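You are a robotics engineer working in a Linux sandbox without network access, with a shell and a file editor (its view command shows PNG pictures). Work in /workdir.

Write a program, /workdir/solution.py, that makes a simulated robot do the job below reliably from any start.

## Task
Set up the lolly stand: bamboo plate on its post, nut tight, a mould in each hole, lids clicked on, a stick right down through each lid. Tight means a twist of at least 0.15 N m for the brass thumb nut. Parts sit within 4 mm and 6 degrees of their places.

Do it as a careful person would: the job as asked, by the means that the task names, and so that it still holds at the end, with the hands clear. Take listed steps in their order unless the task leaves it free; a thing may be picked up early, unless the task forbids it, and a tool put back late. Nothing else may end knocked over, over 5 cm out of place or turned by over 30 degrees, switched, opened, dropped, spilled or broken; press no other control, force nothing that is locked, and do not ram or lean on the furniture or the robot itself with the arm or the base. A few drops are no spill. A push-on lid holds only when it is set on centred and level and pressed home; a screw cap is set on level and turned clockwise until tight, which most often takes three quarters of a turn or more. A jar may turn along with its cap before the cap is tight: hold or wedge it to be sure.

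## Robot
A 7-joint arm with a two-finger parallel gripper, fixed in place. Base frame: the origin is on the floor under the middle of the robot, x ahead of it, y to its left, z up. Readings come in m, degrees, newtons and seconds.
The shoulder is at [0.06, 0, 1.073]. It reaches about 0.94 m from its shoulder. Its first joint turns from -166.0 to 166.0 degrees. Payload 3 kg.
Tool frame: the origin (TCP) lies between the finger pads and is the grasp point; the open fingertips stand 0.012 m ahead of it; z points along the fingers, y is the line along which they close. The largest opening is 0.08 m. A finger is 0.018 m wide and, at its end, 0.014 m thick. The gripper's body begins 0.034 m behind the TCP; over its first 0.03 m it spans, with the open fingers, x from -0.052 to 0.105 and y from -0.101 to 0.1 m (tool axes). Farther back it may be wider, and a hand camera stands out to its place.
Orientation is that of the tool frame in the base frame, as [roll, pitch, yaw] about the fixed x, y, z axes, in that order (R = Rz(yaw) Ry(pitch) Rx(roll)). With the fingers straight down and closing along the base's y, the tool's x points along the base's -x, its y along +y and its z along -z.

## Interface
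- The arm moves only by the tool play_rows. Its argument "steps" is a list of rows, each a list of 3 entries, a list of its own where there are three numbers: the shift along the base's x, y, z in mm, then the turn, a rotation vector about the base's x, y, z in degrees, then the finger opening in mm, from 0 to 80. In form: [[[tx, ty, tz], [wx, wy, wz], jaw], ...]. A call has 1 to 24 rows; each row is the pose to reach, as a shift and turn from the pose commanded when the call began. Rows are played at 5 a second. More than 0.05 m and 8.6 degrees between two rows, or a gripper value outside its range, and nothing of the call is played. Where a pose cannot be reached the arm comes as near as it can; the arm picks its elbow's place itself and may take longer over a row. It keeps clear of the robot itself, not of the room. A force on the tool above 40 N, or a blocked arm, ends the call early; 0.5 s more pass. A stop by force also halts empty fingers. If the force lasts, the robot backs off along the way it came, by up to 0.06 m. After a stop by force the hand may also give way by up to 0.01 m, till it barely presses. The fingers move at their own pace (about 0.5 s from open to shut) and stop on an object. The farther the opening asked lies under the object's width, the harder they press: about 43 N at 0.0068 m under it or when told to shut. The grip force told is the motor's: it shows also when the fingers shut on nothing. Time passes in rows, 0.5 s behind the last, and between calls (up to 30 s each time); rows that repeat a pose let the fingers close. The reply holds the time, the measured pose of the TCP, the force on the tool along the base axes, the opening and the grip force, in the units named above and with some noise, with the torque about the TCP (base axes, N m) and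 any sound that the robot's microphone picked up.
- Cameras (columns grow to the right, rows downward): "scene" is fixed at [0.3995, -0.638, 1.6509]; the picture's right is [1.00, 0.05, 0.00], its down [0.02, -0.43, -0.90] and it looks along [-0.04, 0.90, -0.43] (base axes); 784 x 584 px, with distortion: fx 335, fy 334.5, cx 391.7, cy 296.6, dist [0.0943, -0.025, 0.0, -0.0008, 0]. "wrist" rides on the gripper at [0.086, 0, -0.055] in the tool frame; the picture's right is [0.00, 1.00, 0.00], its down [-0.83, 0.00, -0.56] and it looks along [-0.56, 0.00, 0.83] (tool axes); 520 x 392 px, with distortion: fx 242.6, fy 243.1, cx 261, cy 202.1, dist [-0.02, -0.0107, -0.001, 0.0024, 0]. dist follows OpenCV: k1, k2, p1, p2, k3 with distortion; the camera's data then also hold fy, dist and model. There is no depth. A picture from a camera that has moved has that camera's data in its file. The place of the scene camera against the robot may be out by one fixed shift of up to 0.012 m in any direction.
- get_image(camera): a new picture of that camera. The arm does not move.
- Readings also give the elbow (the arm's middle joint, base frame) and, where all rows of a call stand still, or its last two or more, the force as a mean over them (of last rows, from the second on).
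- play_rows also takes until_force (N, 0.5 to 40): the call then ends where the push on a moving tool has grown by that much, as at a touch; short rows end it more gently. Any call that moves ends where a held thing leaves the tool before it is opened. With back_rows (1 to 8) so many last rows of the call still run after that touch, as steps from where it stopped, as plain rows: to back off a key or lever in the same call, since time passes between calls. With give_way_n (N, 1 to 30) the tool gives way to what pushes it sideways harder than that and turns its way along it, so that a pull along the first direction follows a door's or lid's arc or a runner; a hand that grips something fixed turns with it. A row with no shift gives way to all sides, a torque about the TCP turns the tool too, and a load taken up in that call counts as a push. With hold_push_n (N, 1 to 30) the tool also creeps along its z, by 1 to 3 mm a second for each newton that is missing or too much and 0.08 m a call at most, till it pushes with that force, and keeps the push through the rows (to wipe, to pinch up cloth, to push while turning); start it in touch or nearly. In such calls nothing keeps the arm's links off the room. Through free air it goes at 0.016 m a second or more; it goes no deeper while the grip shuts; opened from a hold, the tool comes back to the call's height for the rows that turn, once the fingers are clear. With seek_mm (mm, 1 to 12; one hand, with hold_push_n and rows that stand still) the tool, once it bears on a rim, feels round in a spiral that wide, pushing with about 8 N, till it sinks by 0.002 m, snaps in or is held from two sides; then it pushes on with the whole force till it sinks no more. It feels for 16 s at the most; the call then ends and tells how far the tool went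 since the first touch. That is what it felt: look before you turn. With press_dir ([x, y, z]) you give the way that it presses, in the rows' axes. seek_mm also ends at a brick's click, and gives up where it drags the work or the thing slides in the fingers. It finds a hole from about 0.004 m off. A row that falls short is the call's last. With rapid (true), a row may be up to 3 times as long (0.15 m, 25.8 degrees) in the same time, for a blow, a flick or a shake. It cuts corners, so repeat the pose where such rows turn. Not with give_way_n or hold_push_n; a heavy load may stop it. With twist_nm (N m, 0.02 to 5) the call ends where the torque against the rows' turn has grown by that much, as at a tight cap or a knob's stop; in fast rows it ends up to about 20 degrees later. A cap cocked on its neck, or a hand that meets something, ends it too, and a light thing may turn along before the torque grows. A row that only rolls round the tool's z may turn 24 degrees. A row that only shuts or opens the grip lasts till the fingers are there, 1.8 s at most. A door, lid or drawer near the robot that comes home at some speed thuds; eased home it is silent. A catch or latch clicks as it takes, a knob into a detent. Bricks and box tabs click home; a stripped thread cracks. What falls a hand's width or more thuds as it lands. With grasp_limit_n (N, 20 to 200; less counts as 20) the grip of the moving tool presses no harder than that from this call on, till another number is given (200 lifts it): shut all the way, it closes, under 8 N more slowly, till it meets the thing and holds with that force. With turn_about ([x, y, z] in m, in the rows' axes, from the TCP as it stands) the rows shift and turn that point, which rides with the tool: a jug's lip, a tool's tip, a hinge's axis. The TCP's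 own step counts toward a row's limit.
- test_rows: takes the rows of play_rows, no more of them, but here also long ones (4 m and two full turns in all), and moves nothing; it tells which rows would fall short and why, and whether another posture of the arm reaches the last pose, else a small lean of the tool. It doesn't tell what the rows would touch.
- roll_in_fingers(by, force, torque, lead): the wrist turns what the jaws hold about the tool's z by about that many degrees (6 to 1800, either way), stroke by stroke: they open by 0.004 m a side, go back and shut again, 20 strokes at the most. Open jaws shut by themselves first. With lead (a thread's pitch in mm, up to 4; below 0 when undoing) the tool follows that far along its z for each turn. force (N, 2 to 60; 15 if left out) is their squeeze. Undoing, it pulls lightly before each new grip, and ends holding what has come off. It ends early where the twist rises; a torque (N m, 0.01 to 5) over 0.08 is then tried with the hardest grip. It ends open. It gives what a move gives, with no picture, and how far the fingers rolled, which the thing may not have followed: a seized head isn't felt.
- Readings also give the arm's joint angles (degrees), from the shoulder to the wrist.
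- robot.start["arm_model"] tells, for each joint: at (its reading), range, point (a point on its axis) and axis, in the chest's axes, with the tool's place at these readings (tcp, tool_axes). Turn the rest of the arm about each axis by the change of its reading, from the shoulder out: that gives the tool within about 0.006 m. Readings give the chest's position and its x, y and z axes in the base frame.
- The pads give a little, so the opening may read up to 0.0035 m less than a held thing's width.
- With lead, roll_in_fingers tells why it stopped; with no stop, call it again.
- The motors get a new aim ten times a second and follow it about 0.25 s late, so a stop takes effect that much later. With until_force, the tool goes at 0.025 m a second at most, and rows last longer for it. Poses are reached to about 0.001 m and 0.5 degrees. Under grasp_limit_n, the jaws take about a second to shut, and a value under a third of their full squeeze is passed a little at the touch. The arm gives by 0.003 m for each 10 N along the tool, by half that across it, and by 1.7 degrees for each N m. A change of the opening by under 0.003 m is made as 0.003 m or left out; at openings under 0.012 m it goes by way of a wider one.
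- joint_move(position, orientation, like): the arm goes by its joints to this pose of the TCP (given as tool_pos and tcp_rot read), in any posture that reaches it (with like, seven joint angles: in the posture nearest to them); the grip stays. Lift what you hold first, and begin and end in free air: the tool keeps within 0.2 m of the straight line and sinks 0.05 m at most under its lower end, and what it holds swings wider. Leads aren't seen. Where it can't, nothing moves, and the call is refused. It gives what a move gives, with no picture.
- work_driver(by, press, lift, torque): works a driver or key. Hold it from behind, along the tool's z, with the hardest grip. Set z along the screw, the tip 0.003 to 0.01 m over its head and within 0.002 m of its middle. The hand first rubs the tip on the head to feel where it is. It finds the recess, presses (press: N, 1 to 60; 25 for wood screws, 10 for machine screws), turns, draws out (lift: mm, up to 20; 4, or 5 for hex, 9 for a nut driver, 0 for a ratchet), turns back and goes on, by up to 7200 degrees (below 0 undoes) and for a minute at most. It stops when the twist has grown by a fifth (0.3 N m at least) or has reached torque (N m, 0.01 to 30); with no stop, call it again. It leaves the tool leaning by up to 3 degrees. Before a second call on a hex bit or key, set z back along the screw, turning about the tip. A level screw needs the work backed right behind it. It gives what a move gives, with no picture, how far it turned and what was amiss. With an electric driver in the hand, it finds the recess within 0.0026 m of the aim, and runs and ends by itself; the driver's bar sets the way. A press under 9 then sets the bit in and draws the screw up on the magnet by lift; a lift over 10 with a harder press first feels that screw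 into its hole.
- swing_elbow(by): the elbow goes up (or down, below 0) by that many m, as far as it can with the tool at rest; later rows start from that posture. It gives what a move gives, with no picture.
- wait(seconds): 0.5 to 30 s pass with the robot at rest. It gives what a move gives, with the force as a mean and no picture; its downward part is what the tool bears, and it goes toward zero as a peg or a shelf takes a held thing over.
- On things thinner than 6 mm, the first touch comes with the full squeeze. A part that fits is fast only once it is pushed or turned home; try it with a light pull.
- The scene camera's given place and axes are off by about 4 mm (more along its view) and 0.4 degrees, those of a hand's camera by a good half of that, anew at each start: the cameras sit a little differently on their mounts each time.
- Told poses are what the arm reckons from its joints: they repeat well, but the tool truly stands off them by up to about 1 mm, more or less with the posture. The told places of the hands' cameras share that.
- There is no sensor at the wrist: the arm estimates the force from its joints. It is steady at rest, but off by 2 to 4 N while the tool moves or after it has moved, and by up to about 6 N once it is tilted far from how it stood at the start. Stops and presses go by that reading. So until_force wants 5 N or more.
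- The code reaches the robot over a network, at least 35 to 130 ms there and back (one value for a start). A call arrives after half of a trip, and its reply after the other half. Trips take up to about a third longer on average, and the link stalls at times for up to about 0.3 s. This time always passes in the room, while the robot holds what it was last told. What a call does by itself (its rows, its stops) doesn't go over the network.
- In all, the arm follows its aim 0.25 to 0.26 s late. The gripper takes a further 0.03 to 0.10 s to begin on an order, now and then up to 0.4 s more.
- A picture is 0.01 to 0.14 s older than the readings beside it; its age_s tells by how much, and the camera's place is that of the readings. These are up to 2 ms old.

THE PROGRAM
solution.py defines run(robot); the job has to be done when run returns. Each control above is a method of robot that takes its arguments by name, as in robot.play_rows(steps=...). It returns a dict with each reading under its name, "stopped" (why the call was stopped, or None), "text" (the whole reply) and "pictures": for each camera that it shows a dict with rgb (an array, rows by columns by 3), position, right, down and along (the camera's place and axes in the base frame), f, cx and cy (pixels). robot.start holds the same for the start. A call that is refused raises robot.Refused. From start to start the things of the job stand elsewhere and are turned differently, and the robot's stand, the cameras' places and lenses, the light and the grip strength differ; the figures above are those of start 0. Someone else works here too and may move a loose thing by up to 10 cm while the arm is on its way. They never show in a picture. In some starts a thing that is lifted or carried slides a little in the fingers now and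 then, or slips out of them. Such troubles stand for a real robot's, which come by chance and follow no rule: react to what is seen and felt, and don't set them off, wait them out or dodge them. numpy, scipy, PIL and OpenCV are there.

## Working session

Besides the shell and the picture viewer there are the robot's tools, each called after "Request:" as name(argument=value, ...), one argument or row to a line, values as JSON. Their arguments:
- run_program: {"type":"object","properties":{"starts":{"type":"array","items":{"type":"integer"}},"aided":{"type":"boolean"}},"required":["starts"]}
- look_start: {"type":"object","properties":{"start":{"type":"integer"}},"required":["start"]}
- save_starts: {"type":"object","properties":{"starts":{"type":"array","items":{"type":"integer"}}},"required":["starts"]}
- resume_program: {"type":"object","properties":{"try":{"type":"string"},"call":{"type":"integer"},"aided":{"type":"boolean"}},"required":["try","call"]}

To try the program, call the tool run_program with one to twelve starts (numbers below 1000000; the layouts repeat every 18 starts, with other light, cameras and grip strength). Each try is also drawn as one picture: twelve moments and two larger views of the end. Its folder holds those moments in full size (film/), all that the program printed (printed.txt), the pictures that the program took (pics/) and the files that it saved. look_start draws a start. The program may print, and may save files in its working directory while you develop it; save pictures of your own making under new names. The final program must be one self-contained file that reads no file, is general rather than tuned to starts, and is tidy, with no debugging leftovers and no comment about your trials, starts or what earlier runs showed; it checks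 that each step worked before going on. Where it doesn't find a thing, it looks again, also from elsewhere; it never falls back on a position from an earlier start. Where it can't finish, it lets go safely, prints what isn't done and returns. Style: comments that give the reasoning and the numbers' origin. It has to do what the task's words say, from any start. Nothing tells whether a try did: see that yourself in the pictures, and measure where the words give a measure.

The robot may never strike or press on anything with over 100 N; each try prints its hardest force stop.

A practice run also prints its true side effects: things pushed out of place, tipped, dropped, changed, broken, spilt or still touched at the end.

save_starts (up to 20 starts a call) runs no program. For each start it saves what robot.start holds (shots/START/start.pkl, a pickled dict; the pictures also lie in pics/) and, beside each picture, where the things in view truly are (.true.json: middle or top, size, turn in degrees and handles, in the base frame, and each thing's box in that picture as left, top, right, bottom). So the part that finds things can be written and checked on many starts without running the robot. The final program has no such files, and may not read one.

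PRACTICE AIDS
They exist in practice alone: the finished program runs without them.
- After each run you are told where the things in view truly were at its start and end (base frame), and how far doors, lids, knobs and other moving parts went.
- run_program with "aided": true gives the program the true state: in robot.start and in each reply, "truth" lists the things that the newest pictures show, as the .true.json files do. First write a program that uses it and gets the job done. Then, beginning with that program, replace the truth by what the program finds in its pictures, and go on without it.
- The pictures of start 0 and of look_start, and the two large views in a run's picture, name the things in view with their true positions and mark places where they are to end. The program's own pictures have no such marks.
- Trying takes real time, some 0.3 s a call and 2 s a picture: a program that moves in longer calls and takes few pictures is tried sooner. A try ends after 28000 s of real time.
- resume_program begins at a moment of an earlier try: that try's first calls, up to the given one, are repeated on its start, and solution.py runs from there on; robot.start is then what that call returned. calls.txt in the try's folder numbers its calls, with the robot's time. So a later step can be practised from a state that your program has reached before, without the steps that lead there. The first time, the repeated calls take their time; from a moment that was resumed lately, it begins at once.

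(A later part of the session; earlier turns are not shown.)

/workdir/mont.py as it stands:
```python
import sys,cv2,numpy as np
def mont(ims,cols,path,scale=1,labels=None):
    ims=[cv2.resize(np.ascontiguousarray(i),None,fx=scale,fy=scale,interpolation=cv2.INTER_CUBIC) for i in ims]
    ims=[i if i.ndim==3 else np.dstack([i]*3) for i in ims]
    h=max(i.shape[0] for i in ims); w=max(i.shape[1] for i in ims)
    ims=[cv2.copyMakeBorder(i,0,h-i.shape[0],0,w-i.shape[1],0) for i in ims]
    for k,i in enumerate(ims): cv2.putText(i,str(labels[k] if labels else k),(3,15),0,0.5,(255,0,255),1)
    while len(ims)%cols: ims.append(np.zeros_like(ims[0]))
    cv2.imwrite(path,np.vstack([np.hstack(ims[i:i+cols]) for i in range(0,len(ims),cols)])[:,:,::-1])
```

View /workdir/v/a.png

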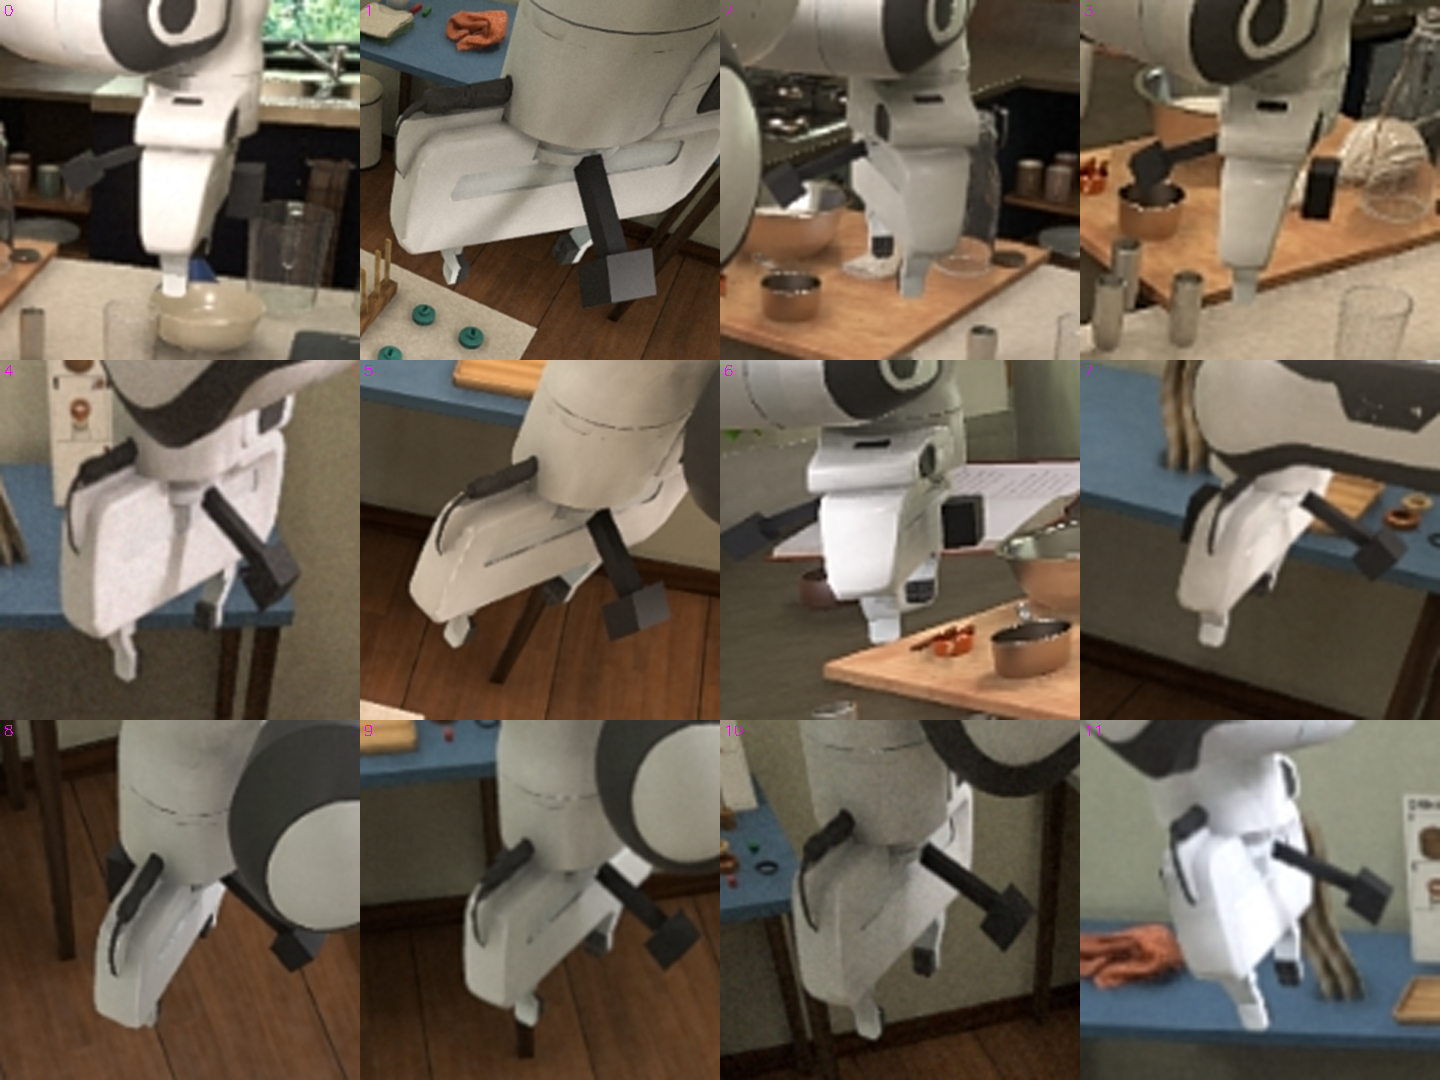

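```bash
cd /workdir; cat > solution.py <<'E'
import numpy as np, pickle, time
from scipy.spatial.transform import Rotation as Rot

def down(yaw):
    c,s=np.cos(np.radians(yaw)),np.sin(np.radians(yaw))
    return np.array([[-c,-s,0],[-s,c,0],[0,0,-1.]])
SKIP=('time_s','tool_pos','tcp_rot','ft_force','joint','elbow','chest','opening','grasp_force','moment')
class Arm:
    def __init__(s,robot):
        s.r=robot; s.last=robot.start; s.sync(); s.jaw=80
    def sync(s):
        s.p=np.array(s.last['tool_pos']); s.R=Rot.from_euler('xyz',s.last['tcp_rot'],degrees=True).as_matrix()
    def say(s,tag):
        l=s.last
        print(tag,'->',l['tool_pos'],l['tcp_rot'],l['ft_force'],l['moment'],l['opening'],l['grasp_force'],l['time_s'],l['stopped'],[x for x in l['text'].split('\n') if not x.startswith(SKIP)])
    def go(s,p=None,R=None,jaw=None,step=.04,hold=0,**kw):
        p=s.p if p is None else p
        R=s.R if R is None else R
        jaw=s.jaw if jaw is None else jaw
        d=np.array(p)-s.p; w=Rot.from_matrix(R@s.R.T).as_rotvec(degrees=True)
        n=int(max(1,np.ceil(np.linalg.norm(d)/step),np.ceil(np.linalg.norm(w)/8)))
        rows=[[list(d*1000*(i+1)/n),list(w*(i+1)/n),jaw] for i in range(n)]
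        rows+=rows[-1:]*hold
        s.last=s.r.play_rows(steps=rows,**kw)
        s.p=np.array(p,float); s.R=R; s.jaw=jaw
        s.say(f'go {np.round(p,4)} {kw}')
        if s.last['stopped'] or 'hold_push_n' in kw: s.sync()
        return s.last
    def z(s,z,**kw): return s.go([s.p[0],s.p[1],z],**kw)

def run(robot):
    a=Arm(robot)
    th=robot.start['truth']
    def shot(n,name=None):
        r=robot.get_image(camera='wrist'); print('SHOT',n,[(t['centre'],t['yaw'],t['tilt'],t['foot_top_z']) for t in r['truth'] if t['name'] in (name,'lolly stand') and np.hypot(*(t['centre'][:2]-a.p[:2]))<.11]); return r['truth']
    def get(n): return [t for t in th if t['name']==n]
    pl=get('bamboo plate')[0]; st=get('lolly stand')[0]
    pc=np.array([.4261,.4132]); py=-48.7; sc=np.array([.4929,.4847]); sy=st['yaw']
    e=lambda y:np.array([np.cos(np.radians(y)),np.sin(np.radians(y))])
    off=.03
    a.go([*(pc+off*e(py)),1.08],down(py+180),jaw=70)
    a.z(.9135); a.go(jaw=40); a.z(1.0); shot('plate held','bamboo plate')
    a.go([*(sc+off*e(sy)),1.0],down(sy+180)); a.z(.984); shot('plate over','bamboo plate')
    for d in (.0002,.0002,.0002,-.0002,-.0002,-.0002): a.go(a.p+[d,0,0])
    a.z(.955,step=.003,until_force=7); shot('plate down','bamboo plate')
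    if a.last['tool_pos'][2]>.963:
        a.go(hold=3,hold_push_n=10,seek_mm=4); shot('plate seek','bamboo plate')
    a.go(jaw=70); a.z(1.06); shot('plate placed','bamboo plate')
    c=get('brass thumb nut')[0]['centre']
    a.go([c[0],c[1],1.06],down(135),jaw=45); a.z(.9145); a.go(jaw=15); a.z(1.03); shot('nut held','brass thumb nut')
    a.go([*sc,1.03],down(180)); a.z(.987); shot('nut over','brass thumb nut')
    a.z(.965,step=.002,until_force=6); shot('nut down','brass thumb nut')
    for i in range(3):
        a.last=robot.roll_in_fingers(by=720,force=20,torque=.2,lead=1.5); a.sync(); a.say('roll'); a.jaw=a.last['opening']*1000
        shot('rolled','brass thumb nut')
        if 'twist' in a.last['text']: break
    a.go(jaw=50); a.z(1.08); shot('nut done','brass thumb nut')
    c=get('lolly mould')[0]['centre']; h=sc-.093*e(sy)
    a.go([c[0],c[1],1.08],down(135),jaw=55); a.z(.970); a.go(jaw=25); a.z(1.08); shot('mould held','lolly mould')
    a.go([*h,1.08],down(sy+180)); a.z(1.03); shot('mould over','lolly mould'); a.z(.97,step=.004,until_force=6); shot('mould down','lolly mould')
    a.go(jaw=60); a.z(1.08); shot('mould placed','lolly mould')
    l=get('slotted lid')[0]; c=l['centre']
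    a.go([c[0],c[1],1.08],down(l['yaw']+180)); a.z(.9145); a.go(jaw=30); a.z(1.08); shot('lid held','slotted lid')
    a.go([*h,1.08],down(sy+180)); a.z(1.005); shot('lid over','slotted lid'); a.z(.98,step=.002,until_force=6); shot('lid touch','slotted lid')
    a.z(a.p[2]-.015,step=.001,until_force=28); shot('lid pressed','slotted lid')
    a.z(a.p[2]+.002); a.go(jaw=60); a.z(1.08); shot('lid placed','slotted lid')
    l=get('lolly stick')[3]; c=l['centre']
    a.go([c[0],c[1],1.08],down(45),jaw=16); a.z(1.022); shot('stick between','lolly stick'); a.go(jaw=0); a.z(1.15); shot('stick held','lolly stick')
    a.go([*h,1.15],down(sy+180)); a.z(1.122); shot('stick over','lolly stick'); a.z(1.09,step=.002,until_force=6);  shot('stick in','lolly stick')
    a.z(1.02,step=.004,until_force=15); shot('stick down','lolly stick')
    a.go(jaw=20); a.z(1.12); shot('stick placed','lolly stick')
E
```

```text
(no output)
```

Request:
run_program(
  starts=[0],
  aided=true,
)

```text
start 0: the program ran to its end; ended at 232 s after 83 calls; force stops 0; side effects: none; picture: runs/003_start0/film.png
truly, at the start (base frame, m): lolly stand middle [0.493, 0.485, 0.933], turned -44.0 degrees; bamboo plate middle [0.427, 0.414, 0.904], turned -49.0 degrees; lolly mould middle [0.25, 0.513, 0.939], turned -85.0 degrees; lolly stick middle [0.748, 0.32, 0.967], turned 45.0 degrees; lolly mould middle [0.274, 0.661, 0.939], turned -71.0 degrees; lolly stick middle [0.724, 0.344, 0.967], turned 45.0 degrees; lolly mould middle [0.38, 0.614, 0.939], turned -54.0 degrees; lolly stick middle [0.697, 0.371, 0.967], turned 45.0 degrees; lolly mould middle [0.408, 0.694, 0.939], turned -12.0 degrees; lolly stick middle [0.671, 0.397, 0.967], turned 45.0 degrees; brass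 thumb nut middle [0.303, 0.428, 0.907], turned -86.0 degrees; slotted lid middle [0.575, 0.28, 0.911], turned -50.0 degrees; slotted lid middle [0.547, 0.209, 0.911], turned -54.0 degrees; slotted lid middle [0.629, 0.349, 0.911], turned -57.0 degrees; slotted lid middle [0.643, 0.231, 0.911], turned -60.0 degrees
truly, at the end (base frame, m): lolly stand middle [0.493, 0.485, 0.933], turned -44.0 degrees; bamboo plate middle [0.493, 0.485, 0.95], turned -44.0 degrees; lolly mould middle [0.426, 0.55, 0.949], turned -84.0 degrees; lolly stick middle [0.748, 0.32, 0.967], turned 45.0 degrees; lolly mould middle [0.274, 0.661, 0.939], turned -71.0 degrees; lolly stick middle [0.724, 0.344, 0.967], turned 45.0 degrees; lolly mould middle [0.38, 0.614, 0.939], turned -54.0 degrees; lolly stick middle [0.697, 0.371, 0.967], turned 45.0 degrees; lolly mould middle [0.408, 0.694, 0.939], turned -12.0 degrees; lolly stick middle [0.427, 0.549, 0.977], turned 136.0 degrees; brass thumb nut middle [0.493, 0.485, 0.961], turned -42.0 degrees; slotted lid middle [0.426, 0.55, 0.991], turned -44.0 degrees; slotted lid middle [0.547, 0.209, 0.911], turned -54.0 degrees; slotted lid middle [0.629, 0.349, 0.911], turned -57.0 degrees; slotted lid middle [0.643, 0.231, 0.911], turned -60.0 degrees; drinking glass middle [0.626, 0.64, 0.955], turned -45.0 degrees
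0222] [179.8, 0.0, -135.0] [0.8, -0.9, -0.5] [0.07, 0.2, -0.14] 0.016 0.1 214.8 None []
SHOT stick between [([0.748, 0.32, 0.967], 45.0, 1, [0.904, 1.029]), ([0.724, 0.344, 0.967], 45.0, 1, [0.904, 1.029]), ([0.697, 0.371, 0.967], 45.0, 1, [0.904, 1.029]), ([0.671, 0.397, 0.967], 45.0, 1, [0.904, 1.029])]
go [0.671 0.397 1.022] {} -> [0.6718, 0.3967, 1.0217] [180.0, -0.1, -135.0] [2.0, -1.5, -0.8] [0.02, 0.1, -0.09] 0.002 43.6 215.8 None ['mean force: [1.27, -1.24, -0.79]']
go [0.671 0.397 1.15 ] {} -> [0.6708, 0.3966, 1.1497] [179.7, -0.1, -135.0] [0.4, 0.3, -1.4] [-0.07, -0.08, 0.16] 0.002 43.3 217.2 None []
SHOT stick held [([0.748, 0.32, 0.967], 45.0, 1, [0.904, 1.029]), ([0.724, 0.344, 0.967], 45.0, 1, [0.904, 1.029]), ([0.697, 0.371, 0.967], 45.0, 1, [0.904, 1.029]), ([0.67, 0.396, 1.095], 45.0, 0, [1.032, 1.157])]
go [0.426  0.5493 1.15  ] {} -> [0.426, 0.5493, 1.15] [179.9, -0.4, -44.2] [2.0, -0.4, -2.0] [0.11, 0.3, 0.01] 0.002 43.3 220.3 None []
go [0.426  0.5493 1.122 ] {} -> [0.4257, 0.5493, 1.1217] [179.9, -0.3, -44.3] [0.9, 0.1, -0.1] [0.02, 0.14, -0.13] 0.002 43.2 221.1 None []
SHOT stick over [([0.493, 0.485, 0.933], -44.0, 0, [0.9, 0.967]), ([0.427, 0.548, 1.066], 136.0, 0, [1.004, 1.129])]
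go [0.426  0.5493 1.09  ] {'until_force': 6} -> [0.4262, 0.5493, 1.0898] [179.9, -0.3, -43.8] [0.4, -0.1, -0.6] [0.03, -0.05, -0.08] 0.002 42.9 225.2 None []
SHOT stick in [([0.493, 0.485, 0.933], -44.0, 0, [0.9, 0.967]), ([0.427, 0.549, 1.035], 136.0, 0, [0.972, 1.097])]
go [0.426  0.5493 1.02  ] {'until_force': 15} -> [0.4263, 0.55, 1.0316] [179.9, -0.3, -43.8] [0.5, -0.3, 0.2] [-0.05, 0.2, 0.07] 0.002 42.9 229.6 stopped in row 18: the force on the tool changed by as much as was asked; the commanded pose now lies on the row's line, as far along as the tool got ["stopped in row 18: the force on the tool changed by as much as was asked; the commanded pose now lies on the row's line, as far along as the tool got"]
SHOT stick down [([0.493, 0.485, 0.933], -44.0, 0, [0.9, 0.967]), ([0.427, 0.549, 0.976], 136.0, 0, [0.914, 1.039])]
go [0.4263 0.55   1.0316] {} -> [0.4263, 0.549, 1.0316] [179.9, -0.3, -43.8] [1.2, -0.5, -1.5] [0.05, 0.13, 0.05] 0.0199 0.0 230.7 None ['mean force: [1.09, -0.36, -1.07]']
go [0.4263 0.55   1.12  ] {} -> [0.4262, 0.5486, 1.1203] [179.9, -0.3, -43.8] [1.6, -0.4, -0.9] [-0.02, 0.28, -0.14] 0.0199 0.1 231.9 None []
SHOT stick placed [([0.493, 0.485, 0.933], -44.0, 0, [0.9, 0.967]), ([0.427, 0.549, 0.977], 136.0, 0, [0.914, 1.039])]
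```

```bash
cd /workdir; sed -e "s/stopped in row \([0-9]*\): the force on the tool changed by as much as was asked; the commanded pose now lies on the row's line, as far along as the tool got/STOP\1/g" -e 's/(\[0.493, 0.485, 0.933\], -44.0, 0, \[0.9, 0.967\]), //' runs/003_start0/printed.txt | head -68 | cut -c1-700; python3 -c "
import glob
from mont import *
f=sorted(glob.glob('runs/003_start0/pics/*_wrist.png'))[1:]
ims=[cv2.imread(x)[:,:,::-1] for x in f]; print(len(ims))
mont(ims[:12],4,'v/a.png',.9);mont(ims[12:],4,'v/b.png',.9)
"
```

```text
go [0.4459 0.3907 1.08  ] {} -> [0.4465, 0.3906, 1.0801] [179.8, -0.1, -48.8] [1.5, -0.2, -1.5] [-0.11, 0.21, 0.04] 0.07 0.2 4.0 None []
go [0.4459 0.3907 0.9135] {} -> [0.4457, 0.3911, 0.9138] [180.0, -0.2, -48.9] [1.5, -0.2, -1.2] [-0.17, 0.18, -0.11] 0.07 0.2 5.6 None []
go [0.4459 0.3907 0.9135] {} -> [0.4455, 0.391, 0.9138] [179.9, -0.2, -48.9] [1.0, -0.6, -1.2] [-0.23, 0.15, -0.11] 0.0532 43.0 6.6 None ['mean force: [1.19, -0.43, -1.24]']
go [0.4459 0.3907 1.    ] {} -> [0.4456, 0.3905, 0.9993] [179.8, -0.3, -48.9] [0.9, -0.7, -1.9] [0.24, 0.3, -0.01] 0.0532 43.3 7.8 None []
SHOT plate held [([0.426, 0.413, 0.99], -49.0, 0, [0.985, 0.994])]
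go [0.5145 0.4639 1.    ] {} -> [0.5145, 0.4643, 1.0] [-179.8, 0.1, -44.2] [1.2, 0.0, -0.4] [-0.1, 0.07, -0.05] 0.0532 43.5 9.1 None []
go [0.5145 0.4639 0.984 ] {} -> [0.5147, 0.4641, 0.9843] [-179.7, 0.1, -44.2] [1.5, 0.0, -0.7] [-0.15, 0.28, 0.13] 0.0532 42.8 9.8 None []
SHOT plate over [([0.494, 0.485, 0.974], -44.0, 1, [0.969, 0.979])]
go [0.5147 0.4639 0.984 ] {} -> [0.5144, 0.4642, 0.9839] [-179.8, 0.1, -44.2] [1.2, 0.2, -1.4] [-0.15, 0.29, 0.11] 0.0532 43.6 10.7 None []
go [0.5149 0.4639 0.984 ] {} -> [0.5144, 0.4642, 0.9839] [-179.8, 0.1, -44.2] [1.2, 0.1, -1.4] [-0.15, 0.27, 0.09] 0.0532 42.6 11.5 None []
go [0.5151 0.4639 0.984 ] {} -> [0.5144, 0.4642, 0.9839] [-179.8, 0.1, -44.2] [1.4, -0.1, -1.5] [-0.12, 0.31, 0.1] 0.0532 42.8 12.3 None []
go [0.5149 0.4639 0.984 ] {} -> [0.5144, 0.4642, 0.9839] [-179.8, 0.1, -44.2] [1.1, 0.2, -1.6] [-0.16, 0.27, 0.1] 0.0532 43.1 13.1 None []
go [0.5147 0.4639 0.984 ] {} -> [0.5144, 0.4642, 0.9839] [-179.8, 0.1, -44.2] [1.3, 0.1, -1.5] [-0.15, 0.28, 0.1] 0.0532 43.3 13.9 None []
go [0.5145 0.4639 0.984 ] {} -> [0.5144, 0.4642, 0.9839] [-179.8, 0.1, -44.2] [1.1, 0.0, -1.5] [-0.14, 0.26, 0.1] 0.0532 43.2 14.7 None []
go [0.5145 0.4639 0.955 ] {'until_force': 7} -> [0.5141, 0.4642, 0.9599] [-179.8, 0.1, -44.2] [1.1, -0.3, 0.6] [0.2, 0.27, -0.26] 0.0532 42.9 17.5 STOP10 ["STOP10"]
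SHOT plate down [([0.493, 0.485, 0.95], -44.0, 1, [0.945, 0.955])]
go [0.5141 0.4642 0.9599] {} -> [0.5141, 0.4642, 0.9598] [-179.8, 0.1, -44.2] [1.5, -0.3, 0.1] [0.21, 0.26, -0.26] 0.0701 0.0 18.6 None ['mean force: [1.49, -0.2, 0.06]']
go [0.5141 0.4642 1.06  ] {} -> [0.5148, 0.4637, 1.0597] [-179.8, 0.1, -44.2] [1.1, 0.2, -1.1] [0.02, 0.19, -0.07] 0.0701 0.1 19.8 None []
SHOT plate placed [([0.493, 0.485, 0.95], -44.0, 0, [0.946, 0.954])]
go [0.303 0.428 1.06 ] {} -> [0.3036, 0.4276, 1.0591] [179.9, -0.1, -44.9] [0.5, 0.2, -1.7] [0.09, -0.01, 0.08] 0.0452 0.2 21.7 None []
go [0.303  0.428  0.9145] {} -> [0.3038, 0.4274, 0.9145] [179.8, 0.0, -44.8] [2.5, -1.1, -0.9] [0.17, 0.33, -0.07] 0.0452 0.1 23.1 None []
go [0.303  0.428  0.9145] {} -> [0.3037, 0.4272, 0.914] [179.7, 0.0, -44.8] [2.4, -0.9, -1.7] [0.12, 0.32, -0.01] 0.0256 42.7 24.1 None ['mean force: [2.38, -0.97, -1.62]']
go [0.303 0.428 1.03 ] {} -> [0.3029, 0.4275, 1.0297] [179.7, 0.0, -44.7] [0.7, 1.2, -1.2] [-0.12, 0.03, -0.1] 0.0256 43.2 25.2 None []
SHOT nut held [([0.303, 0.428, 1.023], -86.0, 0, [1.016, 1.031])]
go [0.4929 0.4847 1.03  ] {} -> [0.4931, 0.4851, 1.0295] [179.7, -0.1, -0.1] [1.0, 0.4, -0.4] [0.01, 0.16, -0.08] 0.0256 43.2 27.2 None []
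go [0.4929 0.4847 0.987 ] {} -> [0.4936, 0.4843, 0.9871] [179.8, -0.2, 0.0] [0.4, -0.3, -0.6] [-0.13, -0.08, -0.08] 0.0256 43.8 28.2 None []
SHOT nut over [([0.493, 0.484, 0.981], -42.0, 0, [0.973, 0.988])]
go [0.4929 0.4847 0.965 ] {'until_force': 6} -> [0.4938, 0.4851, 0.9743] [179.8, -0.2, 0.0] [0.7, 0.2, -0.6] [-0.14, 0.04, 0.05] 0.0256 42.9 30.7 STOP9 ["STOP9"]
SHOT nut down [([0.493, 0.485, 0.967], -42.0, 0, [0.96, 0.975])]
roll -> [0.4925, 0.485, 0.9718] [-179.5, 0.4, -177.0] [0.7, 0.9, -0.8] [-0.01, 0.26, -0.07] 0.0409 0.0 71.7 None ['mean force: [0.89, 1.05, -0.81]', 'fingers rolled: 720.0', 'strokes: 5']
SHOT rolled [([0.493, 0.485, 0.965], -41.0, 0, [0.958, 0.973])]
roll -> [0.4922, 0.4849, 0.9709] [-178.9, 0.8, -177.5] [1.0, -0.1, 0.0] [-0.1, 0.15, -0.01] 0.0407 0.1 122.0 None ['mean force: [0.92, -0.1, -0.21]', 'fingers rolled: 720.0', 'strokes: 5']
SHOT rolled [([0.493, 0.485, 0.963], -43.0, 0, [0.956, 0.971])]
roll -> [0.4934, 0.4848, 0.9691] [-178.1, 0.7, -177.8] [1.6, -0.9, -0.8] [0.07, 0.31, -0.03] 0.0407 0.1 172.7 None ['mean force: [1.56, -0.89, -0.71]', 'fingers rolled: 720.0', 'strokes: 5']
SHOT rolled [([0.493, 0.485, 0.961], -42.0, 0, [0.954, 0.969])]
go [0.4934 0.4848 0.9691] {} -> [0.4934, 0.4848, 0.9691] [-178.1, 0.8, -177.8] [1.5, -1.0, -0.8] [0.06, 0.3, -0.03] 0.0498 0.0 173.8 None ['mean force: [1.57, -0.88, -0.72]']
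go [0.4934 0.4848 1.08  ] {} -> [0.4936, 0.4844, 1.0796] [-178.0, 0.7, -177.8] [1.8, 0.2, -0.8] [-0.16, 0.15, -0.21] 0.0498 0.0 175.0 None []
SHOT nut done [([0.493, 0.485, 0.961], -42.0, 0, [0.954, 0.969])]
go [0.25  0.513 1.08 ] {} -> [0.2494, 0.5134, 1.0794] [-180.0, 0.1, -44.9] [1.7, -1.4, -1.1] [0.19, 0.26, -0.16] 0.0547 0.0 179.0 None []
go [0.25  0.513 0.97 ] {} -> [0.2499, 0.5134, 0.9702] [-180.0, 0.1, -44.9] [0.8, -0.4, -0.5] [-0.02, 0.09, -0.17] 0.0547 0.1 180.2 None []
go [0.25  0.513 0.97 ] {} -> [0.2499, 0.5133, 0.9699] [-180.0, 0.1, -44.9] [0.7, -0.3, -0.8] [-0.05, 0.08, -0.15] 0.0339 39.0 181.2 None ['mean force: [0.86, -0.39, -0.74]']
go [0.25  0.513 1.08 ] {} -> [0.2503, 0.5131, 1.0793] [179.9, 0.1, -44.9] [1.1, 0.1, -2.4] [-0.05, 0.06, -0.18] 0.0339 38.7 182.4 None []
SHOT mould held [([0.25, 0.513, 1.049], -86.0, 0, [1.01, 1.088])]
go [0.426  0.5493 1.08  ] {} -> [0.4261, 0.549, 1.0803] [-179.8, 0.2, -43.7] [1.4, -1.0, -1.7] [0.17, 0.16, 0.06] 0.0339 39.1 184.1 None []
go [0.426  0.5493 1.03  ] {} -> [0.4263, 0.5494, 1.0302] [-179.9, 0.1, -43.8] [0.6, -0.8, -1.2] [-0.06, 0.1, 0.05] 0.0339 38.7 185.1 None []
SHOT mould over [([0.426, 0.549, 1.0], -85.0, 0, [0.96, 1.039]), ([0.38, 0.614, 0.939], -54.0, 0, [0.9, 0.978])]
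go [0.426  0.5493 0.97  ] {'until_force': 6} -> [0.4259, 0.5492, 0.9797] [-180.0, 0.1, -43.8] [0.8, -0.8, 0.1] [-0.14, -0.04, -0.03] 0.0339 39.0 189.0 STOP16 ["STOP16"]
SHOT mould down [([0.426, 0.55, 0.949], -85.0, 0, [0.91, 0.988]), ([0.38, 0.614, 0.939], -54.0, 0, [0.9, 0.978])]
go [0.4259 0.5492 0.9797] {} -> [0.4259, 0.5493, 0.9797] [-180.0, 0.1, -43.8] [1.1, -0.6, -0.5] [-0.12, -0.04, -0.03] 0.0599 0.1 190.1 None ['mean force: [1.1, -0.69, -0.46]']
go [0.4259 0.5492 1.08  ] {} -> [0.4263, 0.5492, 1.0802] [-180.0, 0.2, -43.8] [1.7, -0.7, -1.6] [-0.08, 0.15, -0.08] 0.0599 0.1 191.2 None []
SHOT mould placed [([0.426, 0.55, 0.949], -85.0, 0, [0.91, 0.988]), ([0.38, 0.614, 0.939], -54.0, 0, [0.9, 0.978])]
go [0.575 0.28  1.08 ] {} -> [0.5749, 0.2799, 1.0806] [180.0, 0.0, -50.1] [0.8, -0.2, -1.0] [-0.04, 0.2, -0.07] 0.0599 0.0 193.5 None []
go [0.575  0.28   0.9145] {} -> [0.5753, 0.2803, 0.9151] [180.0, -0.1, -50.1] [1.6, -0.8, 0.1] [0.09, -0.04, -0.1] 0.0599 0.1 195.1 None []
go [0.575  0.28   0.9145] {} -> [0.5751, 0.2802, 0.9148] [180.0, -0.1, -50.1] [1.6, -0.5, 0.0] [0.08, -0.09, -0.14] 0.0406 42.7 196.1 None ['mean force: [1.63, -0.66, 0.08]']
go [0.575 0.28  1.08 ] {} -> [0.5754, 0.2799, 1.08] [179.9, -0.1, -50.1] [1.2, -0.5, -1.6] [0.05, 0.13, 0.08] 0.0406 43.1 197.7 None []
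SHOT lid held [([0.575, 0.28, 1.077], -50.0, 0, [1.066, 1.088]), ([0.547, 0.209, 0.911], -54.0, 0, [0.9, 0.922]), ([0.629, 0.349, 0.911], -57.0, 0, [0.9, 0.922]), ([0.643, 0.231, 0.911], -60.0, 0, [0.9, 0.922])]
go [0.426  0.5493 1.08  ] {} -> [0.426, 0.5494, 1.08] [-179.9, 0.2, -44.1] [0.9, -0.9, -0.7] [0.12, 0.01, -0.08] 0.0406 42.4 200.0 None []
go [0.426  0.5493 1.005 ] {} -> [0.4258, 0.5492, 1.0056] [-179.7, 0.2, -44.1] [0.7, -0.6, -0.1] [0.0, 0.0, -0.17] 0.0406 42.8 201.0 None []
SHOT lid over [([0.426, 0.549, 1.002], -44.0, 0, [0.991, 1.013])]
go [0.426  0.5493 0.98  ] {'until_force': 6} -> [0.4257, 0.5496, 0.9958] [-179.9, 0.2, -44.1] [1.0, -0.4, 0.0] [0.08, 0.05, 0.02] 0.0406 42.8 203.3 STOP8 ["STOP8"]
SHOT lid touch [([0.426, 0.55, 0.992], -44.0, 0, [0.981, 1.004])]
go [0.4257 0.5496 0.9808] {'until_force': 28} -> [0.4261, 0.55, 0.9943] [-179.6, 0.3, -44.1] [-2.3, -4.1, 23.3] [-0.08, 0.21, -0.08] 0.0406 43.5 207.2 None ['heard: snap']
SHOT lid pressed [([0.426, 0.55, 0.991], -44.0, 0, [0.98, 1.002])]
go [0.4257 0.5496 0.9828] {} -> [0.4261, 0.55, 0.9943] [-179.6, 0.3, -44.1] [-1.7, -3.3, 20.0] [-0.02, 0.19, -0.08] 0.0406 43.0 208.1 None []
go [0.4257 0.5496 0.9828] {} -> [0.4264, 0.5503, 0.9935] [-179.7, 0.3, -44.1] [0.7, -0.7, -0.3] [0.06, 0.21, -0.07] 0.0596 0.0 209.5 None ['mean force: [0.5, -0.82, -0.37]']
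go [0.4257 0.5496 1.08  ] {} -> [0.4261, 0.5492, 1.0789] [180.0, -0.1, -44.1] [0.8, -1.2, -1.3] [0.09, 0.17, 0.0] 0.0596 0.1 210.7 None []
SHOT lid placed [([0.426, 0.551, 0.991], -44.0, 0, [0.98, 1.002])]
go [0.671 0.397 1.08 ] {} -> [0.6714, 0.3973, 1.0804] [179.7, 0.0, -135.2] [0.4, -0.9, -2.1] [0.12, 0.23, 0.04] 0.016 0.1 213.8 None []
26
```

View /workdir/v/a.png

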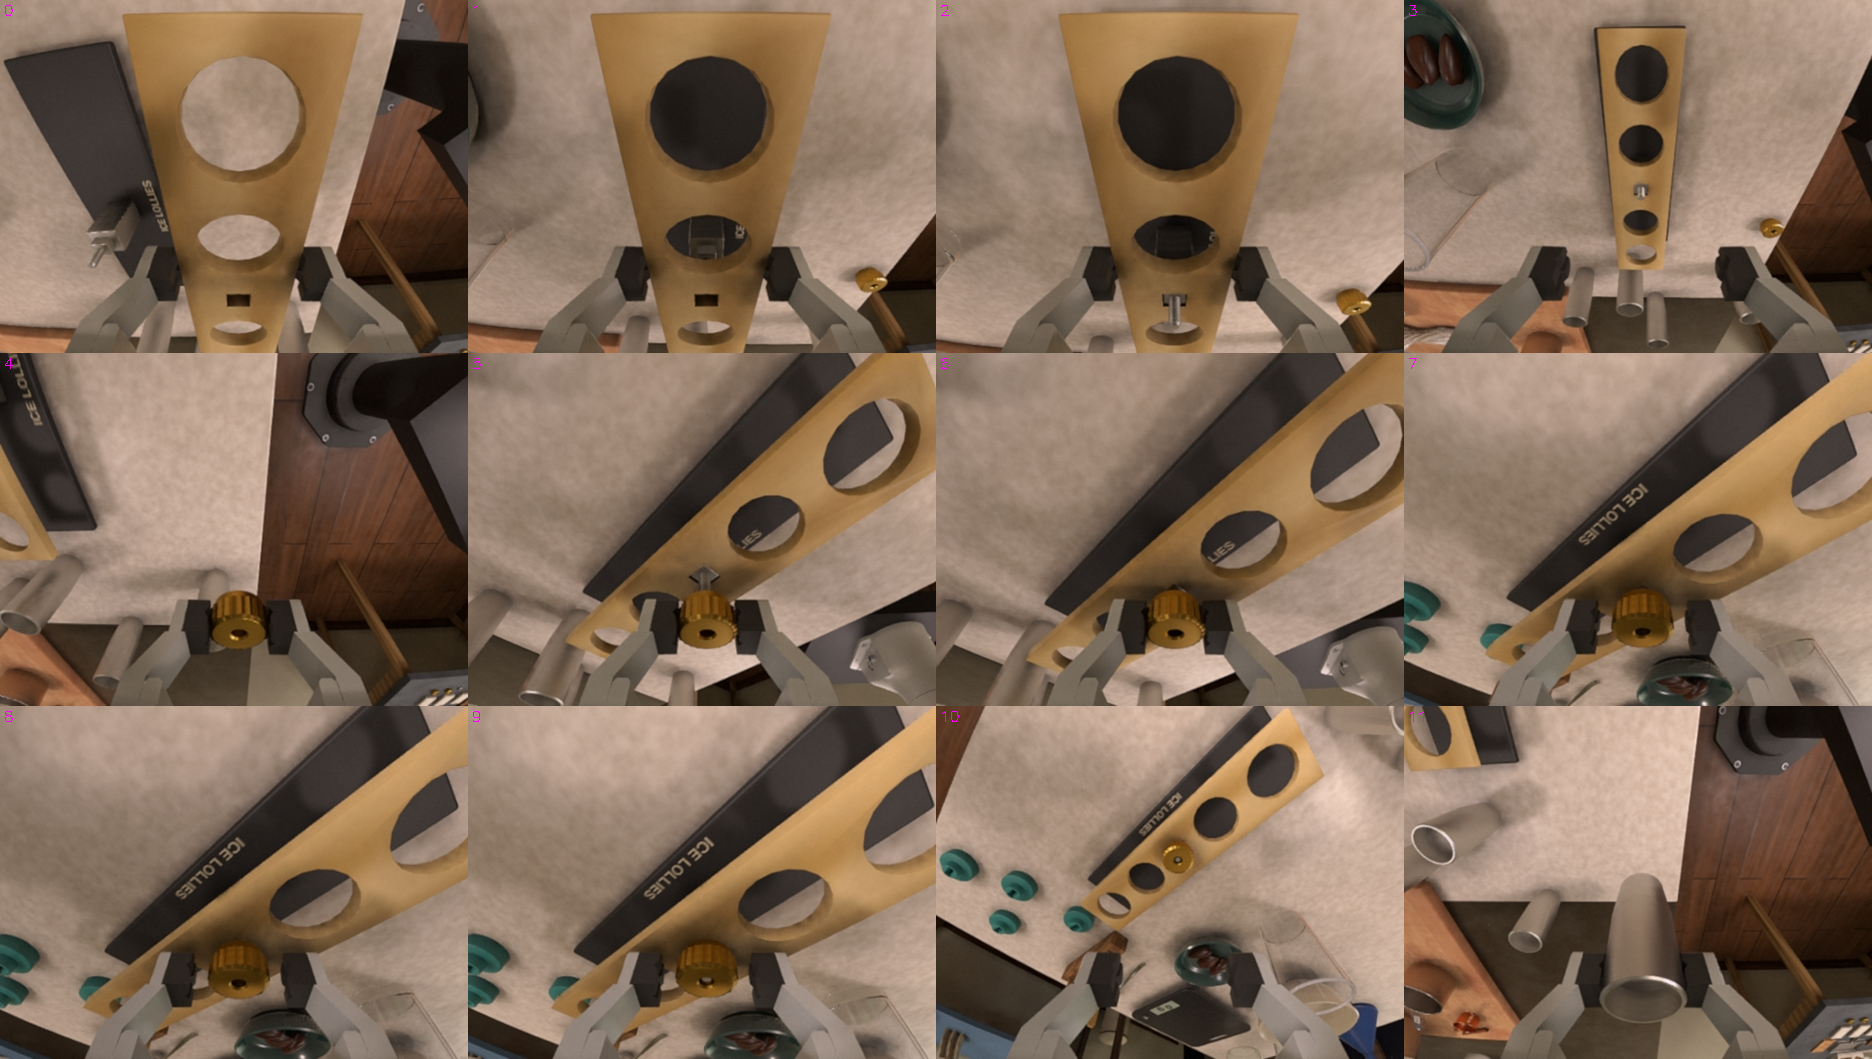

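View /workdir/v/b.png

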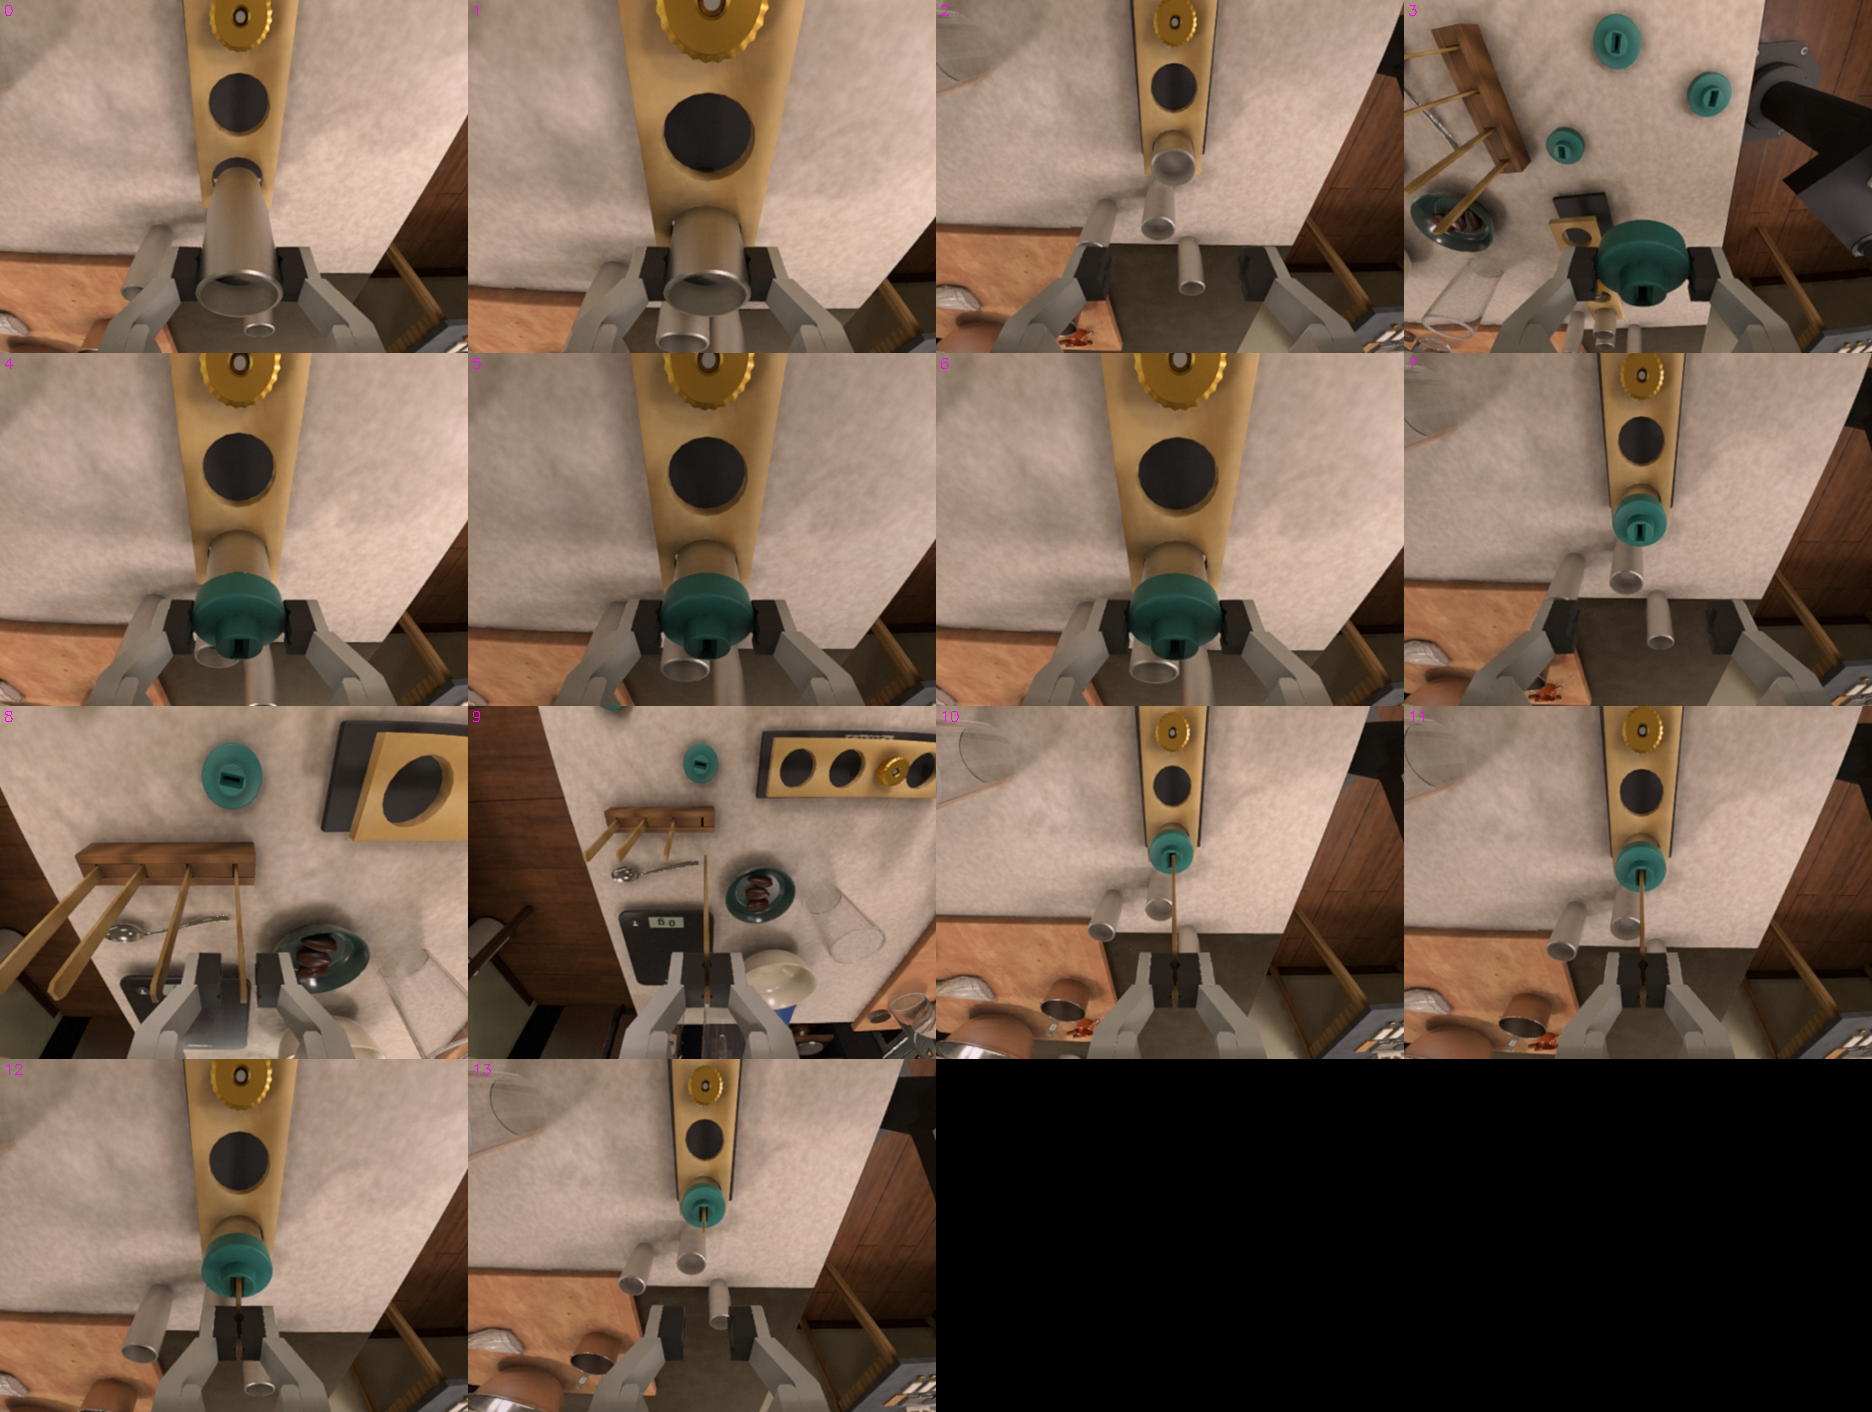

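```bash
cd /workdir; cp solution.py mech.py; grep -n roll runs/003_start0/calls.txt; python3 - <<'E'
s=open('mech.py').read()
s=s[:s.index('def run(')]+'''
def run(robot):
    a=Arm(robot); a.jaw=41
    def shot(n,name='brass thumb nut'):
        r=robot.get_image(camera='wrist'); print('SHOT',n,[(t['centre'],t['yaw'],t['tilt']) for t in r['truth'] if t['name'] in (name,'lolly stand','bamboo plate')]); return r['truth']
    a.go([.4929,.4847,.969],down(135)); shot('start')
    a.go(jaw=15,grasp_limit_n=200,hold=3)
    y=135
    for i in range(16):
        y-=6; a.go(R=down(y),hold=2); 
        if i%2: shot(y)
    a.go(jaw=41); shot('open')
    a.go(R=down(135)); a.go(jaw=15); a.go(a.p+[.004,0,0],step=.001,hold=2); shot('push');a.go(a.p+[-.004,0,0.006],step=.001,hold=2); shot('pull')
    a.go(jaw=41)
'''
open('solution.py','w').write(s)
E
```

```text
30:30 71.7 s roll_in_fingers
32:32 122.0 s roll_in_fingers
34:34 172.7 s roll_in_fingers
```

Request:
resume_program(
  try="003_start0",
  call=34,
  aided=true,
)

```text
start 0: the program ran to its end; ended at 210 s after 36 calls; force stops 0; side effects: none; picture: runs/004_start0/film.png
truly, at the start (base frame, m): lolly stand middle [0.493, 0.485, 0.933], turned -44.0 degrees; bamboo plate middle [0.427, 0.414, 0.904], turned -49.0 degrees; lolly mould middle [0.25, 0.513, 0.939], turned -85.0 degrees; lolly stick middle [0.748, 0.32, 0.967], turned 45.0 degrees; lolly mould middle [0.274, 0.661, 0.939], turned -71.0 degrees; lolly stick middle [0.724, 0.344, 0.967], turned 45.0 degrees; lolly mould middle [0.38, 0.614, 0.939], turned -54.0 degrees; lolly stick middle [0.697, 0.371, 0.967], turned 45.0 degrees; lolly mould middle [0.408, 0.694, 0.939], turned -12.0 degrees; lolly stick middle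 [0.671, 0.397, 0.967], turned 45.0 degrees; brass thumb nut middle [0.303, 0.428, 0.907], turned -86.0 degrees; slotted lid middle [0.575, 0.28, 0.911], turned -50.0 degrees; slotted lid middle [0.547, 0.209, 0.911], turned -54.0 degrees; slotted lid middle [0.629, 0.349, 0.911], turned -57.0 degrees; slotted lid middle [0.643, 0.231, 0.911], turned -60.0 degrees
truly, at the end (base frame, m): lolly stand middle [0.494, 0.485, 0.933], turned -43.0 degrees; bamboo plate middle [0.494, 0.485, 0.95], turned -44.0 degrees; lolly mould middle [0.25, 0.513, 0.939], turned -85.0 degrees; lolly stick middle [0.748, 0.32, 0.967], turned 45.0 degrees; lolly mould middle [0.274, 0.661, 0.939], turned -71.0 degrees; lolly stick middle [0.724, 0.344, 0.967], turned 45.0 degrees; lolly mould middle [0.38, 0.614, 0.939], turned -54.0 degrees; lolly stick middle [0.697, 0.371, 0.967], turned 45.0 degrees; lolly mould middle [0.408, 0.694, 0.939], turned -12.0 degrees; lolly stick middle [0.671, 0.397, 0.967], turned 45.0 degrees; brass thumb nut middle [0.494, 0.485, 0.961], turned -69.0 degrees; slotted lid middle [0.575, 0.28, 0.911], turned -50.0 degrees; slotted lid middle [0.547, 0.209, 0.911], turned -54.0 degrees; slotted lid middle [0.629, 0.349, 0.911], turned -57.0 degrees; slotted lid middle [0.643, 0.231, 0.911], turned -60.0 degrees; dried date middle [0.678, 0.528, 0.915], turned -50.0 degrees
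-116.2] [1.9, -0.7, -0.4] [-0.19, 0.04, 0.18] 0.0253 43.4 193.2 None ['mean force: [2.1, -0.66, -0.34]']
SHOT 63 [([0.493, 0.485, 0.933], -44.0, 0), ([0.493, 0.485, 0.95], -44.0, 0), ([0.493, 0.485, 0.961], -69.0, 0)]
go [0.4929 0.4847 0.969 ] {} -> [0.4926, 0.4851, 0.9691] [-180.0, 0.0, -122.4] [0.6, -1.1, -1.2] [-0.17, 0.07, 0.21] 0.0258 42.6 194.5 None ['mean force: [0.95, -1.17, -1.12]']
go [0.4929 0.4847 0.969 ] {} -> [0.4926, 0.4851, 0.9691] [180.0, 0.1, -128.6] [1.6, -1.4, -0.6] [0.22, 0.23, 0.06] 0.026 42.9 195.7 None ['mean force: [1.54, -1.21, -0.38]']
SHOT 51 [([0.493, 0.485, 0.933], -44.0, 0), ([0.493, 0.485, 0.95], -44.0, 0), ([0.493, 0.485, 0.961], -70.0, 0)]
go [0.4929 0.4847 0.969 ] {} -> [0.4927, 0.4851, 0.9691] [179.9, 0.1, -134.7] [0.3, 0.1, -0.6] [0.01, -0.19, 0.0] 0.0259 43.1 197.0 None ['mean force: [0.78, -0.34, -0.44]']
go [0.4929 0.4847 0.969 ] {} -> [0.4928, 0.485, 0.9691] [-180.0, 0.1, -140.9] [1.2, -1.2, -0.9] [0.21, 0.03, -0.11] 0.0255 43.1 198.2 None ['mean force: [0.86, -0.77, -0.94]']
SHOT 39 [([0.493, 0.485, 0.933], -44.0, 0), ([0.493, 0.485, 0.95], -44.0, 0), ([0.493, 0.485, 0.961], -70.0, 0)]
go [0.4929 0.4847 0.969 ] {} -> [0.4928, 0.485, 0.9691] [179.9, 0.1, -141.0] [0.8, -0.9, -0.8] [0.14, -0.03, 0.06] 0.0405 0.0 199.3 None ['mean force: [0.84, -0.84, -0.82]']
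SHOT open [([0.493, 0.485, 0.933], -44.0, 0), ([0.493, 0.485, 0.95], -44.0, 0), ([0.493, 0.485, 0.961], -70.0, 0)]
go [0.4929 0.4847 0.969 ] {} -> [0.4926, 0.4849, 0.9691] [179.7, 0.1, -44.6] [0.2, -0.6, -0.2] [0.24, 0.09, 0.08] 0.0405 0.1 202.4 None []
go [0.4929 0.4847 0.969 ] {} -> [0.4928, 0.4843, 0.9691] [179.7, 0.2, -44.7] [-1.7, -4.4, 1.3] [0.27, 0.05, 0.02] 0.0259 42.6 203.3 None ['mean force: [-0.31, -1.9, 0.25]']
go [0.4969 0.4847 0.969 ] {} -> [0.4938, 0.4848, 0.9691] [179.8, 0.2, -44.7] [-7.7, -4.0, 1.2] [0.09, 0.12, 0.05] 0.0259 43.2 205.3 None ['mean force: [-7.68, -4.07, 1.23]']
SHOT push [([0.494, 0.485, 0.934], -43.0, 0), ([0.493, 0.485, 0.95], -44.0, 0), ([0.494, 0.485, 0.961], -69.0, 0)]
go [0.4929 0.4847 0.975 ] {} -> [0.4936, 0.4842, 0.9708] [-179.9, 0.2, -44.7] [0.3, -0.7, -13.9] [0.22, 0.03, 0.02] 0.0259 42.8 208.0 None ['mean force: [0.25, -0.54, -13.65]']
SHOT pull [([0.494, 0.485, 0.935], -43.0, 0), ([0.493, 0.485, 0.952], -44.0, 0), ([0.494, 0.485, 0.963], -69.0, 0)]
go [0.4929 0.4847 0.975 ] {} -> [0.4935, 0.4839, 0.9712] [-179.7, 0.1, -44.8] [1.7, -1.0, 0.4] [0.16, 0.18, 0.0] 0.0409 0.0 209.5 None ['mean force: [1.08, -0.46, -1.64]']
```

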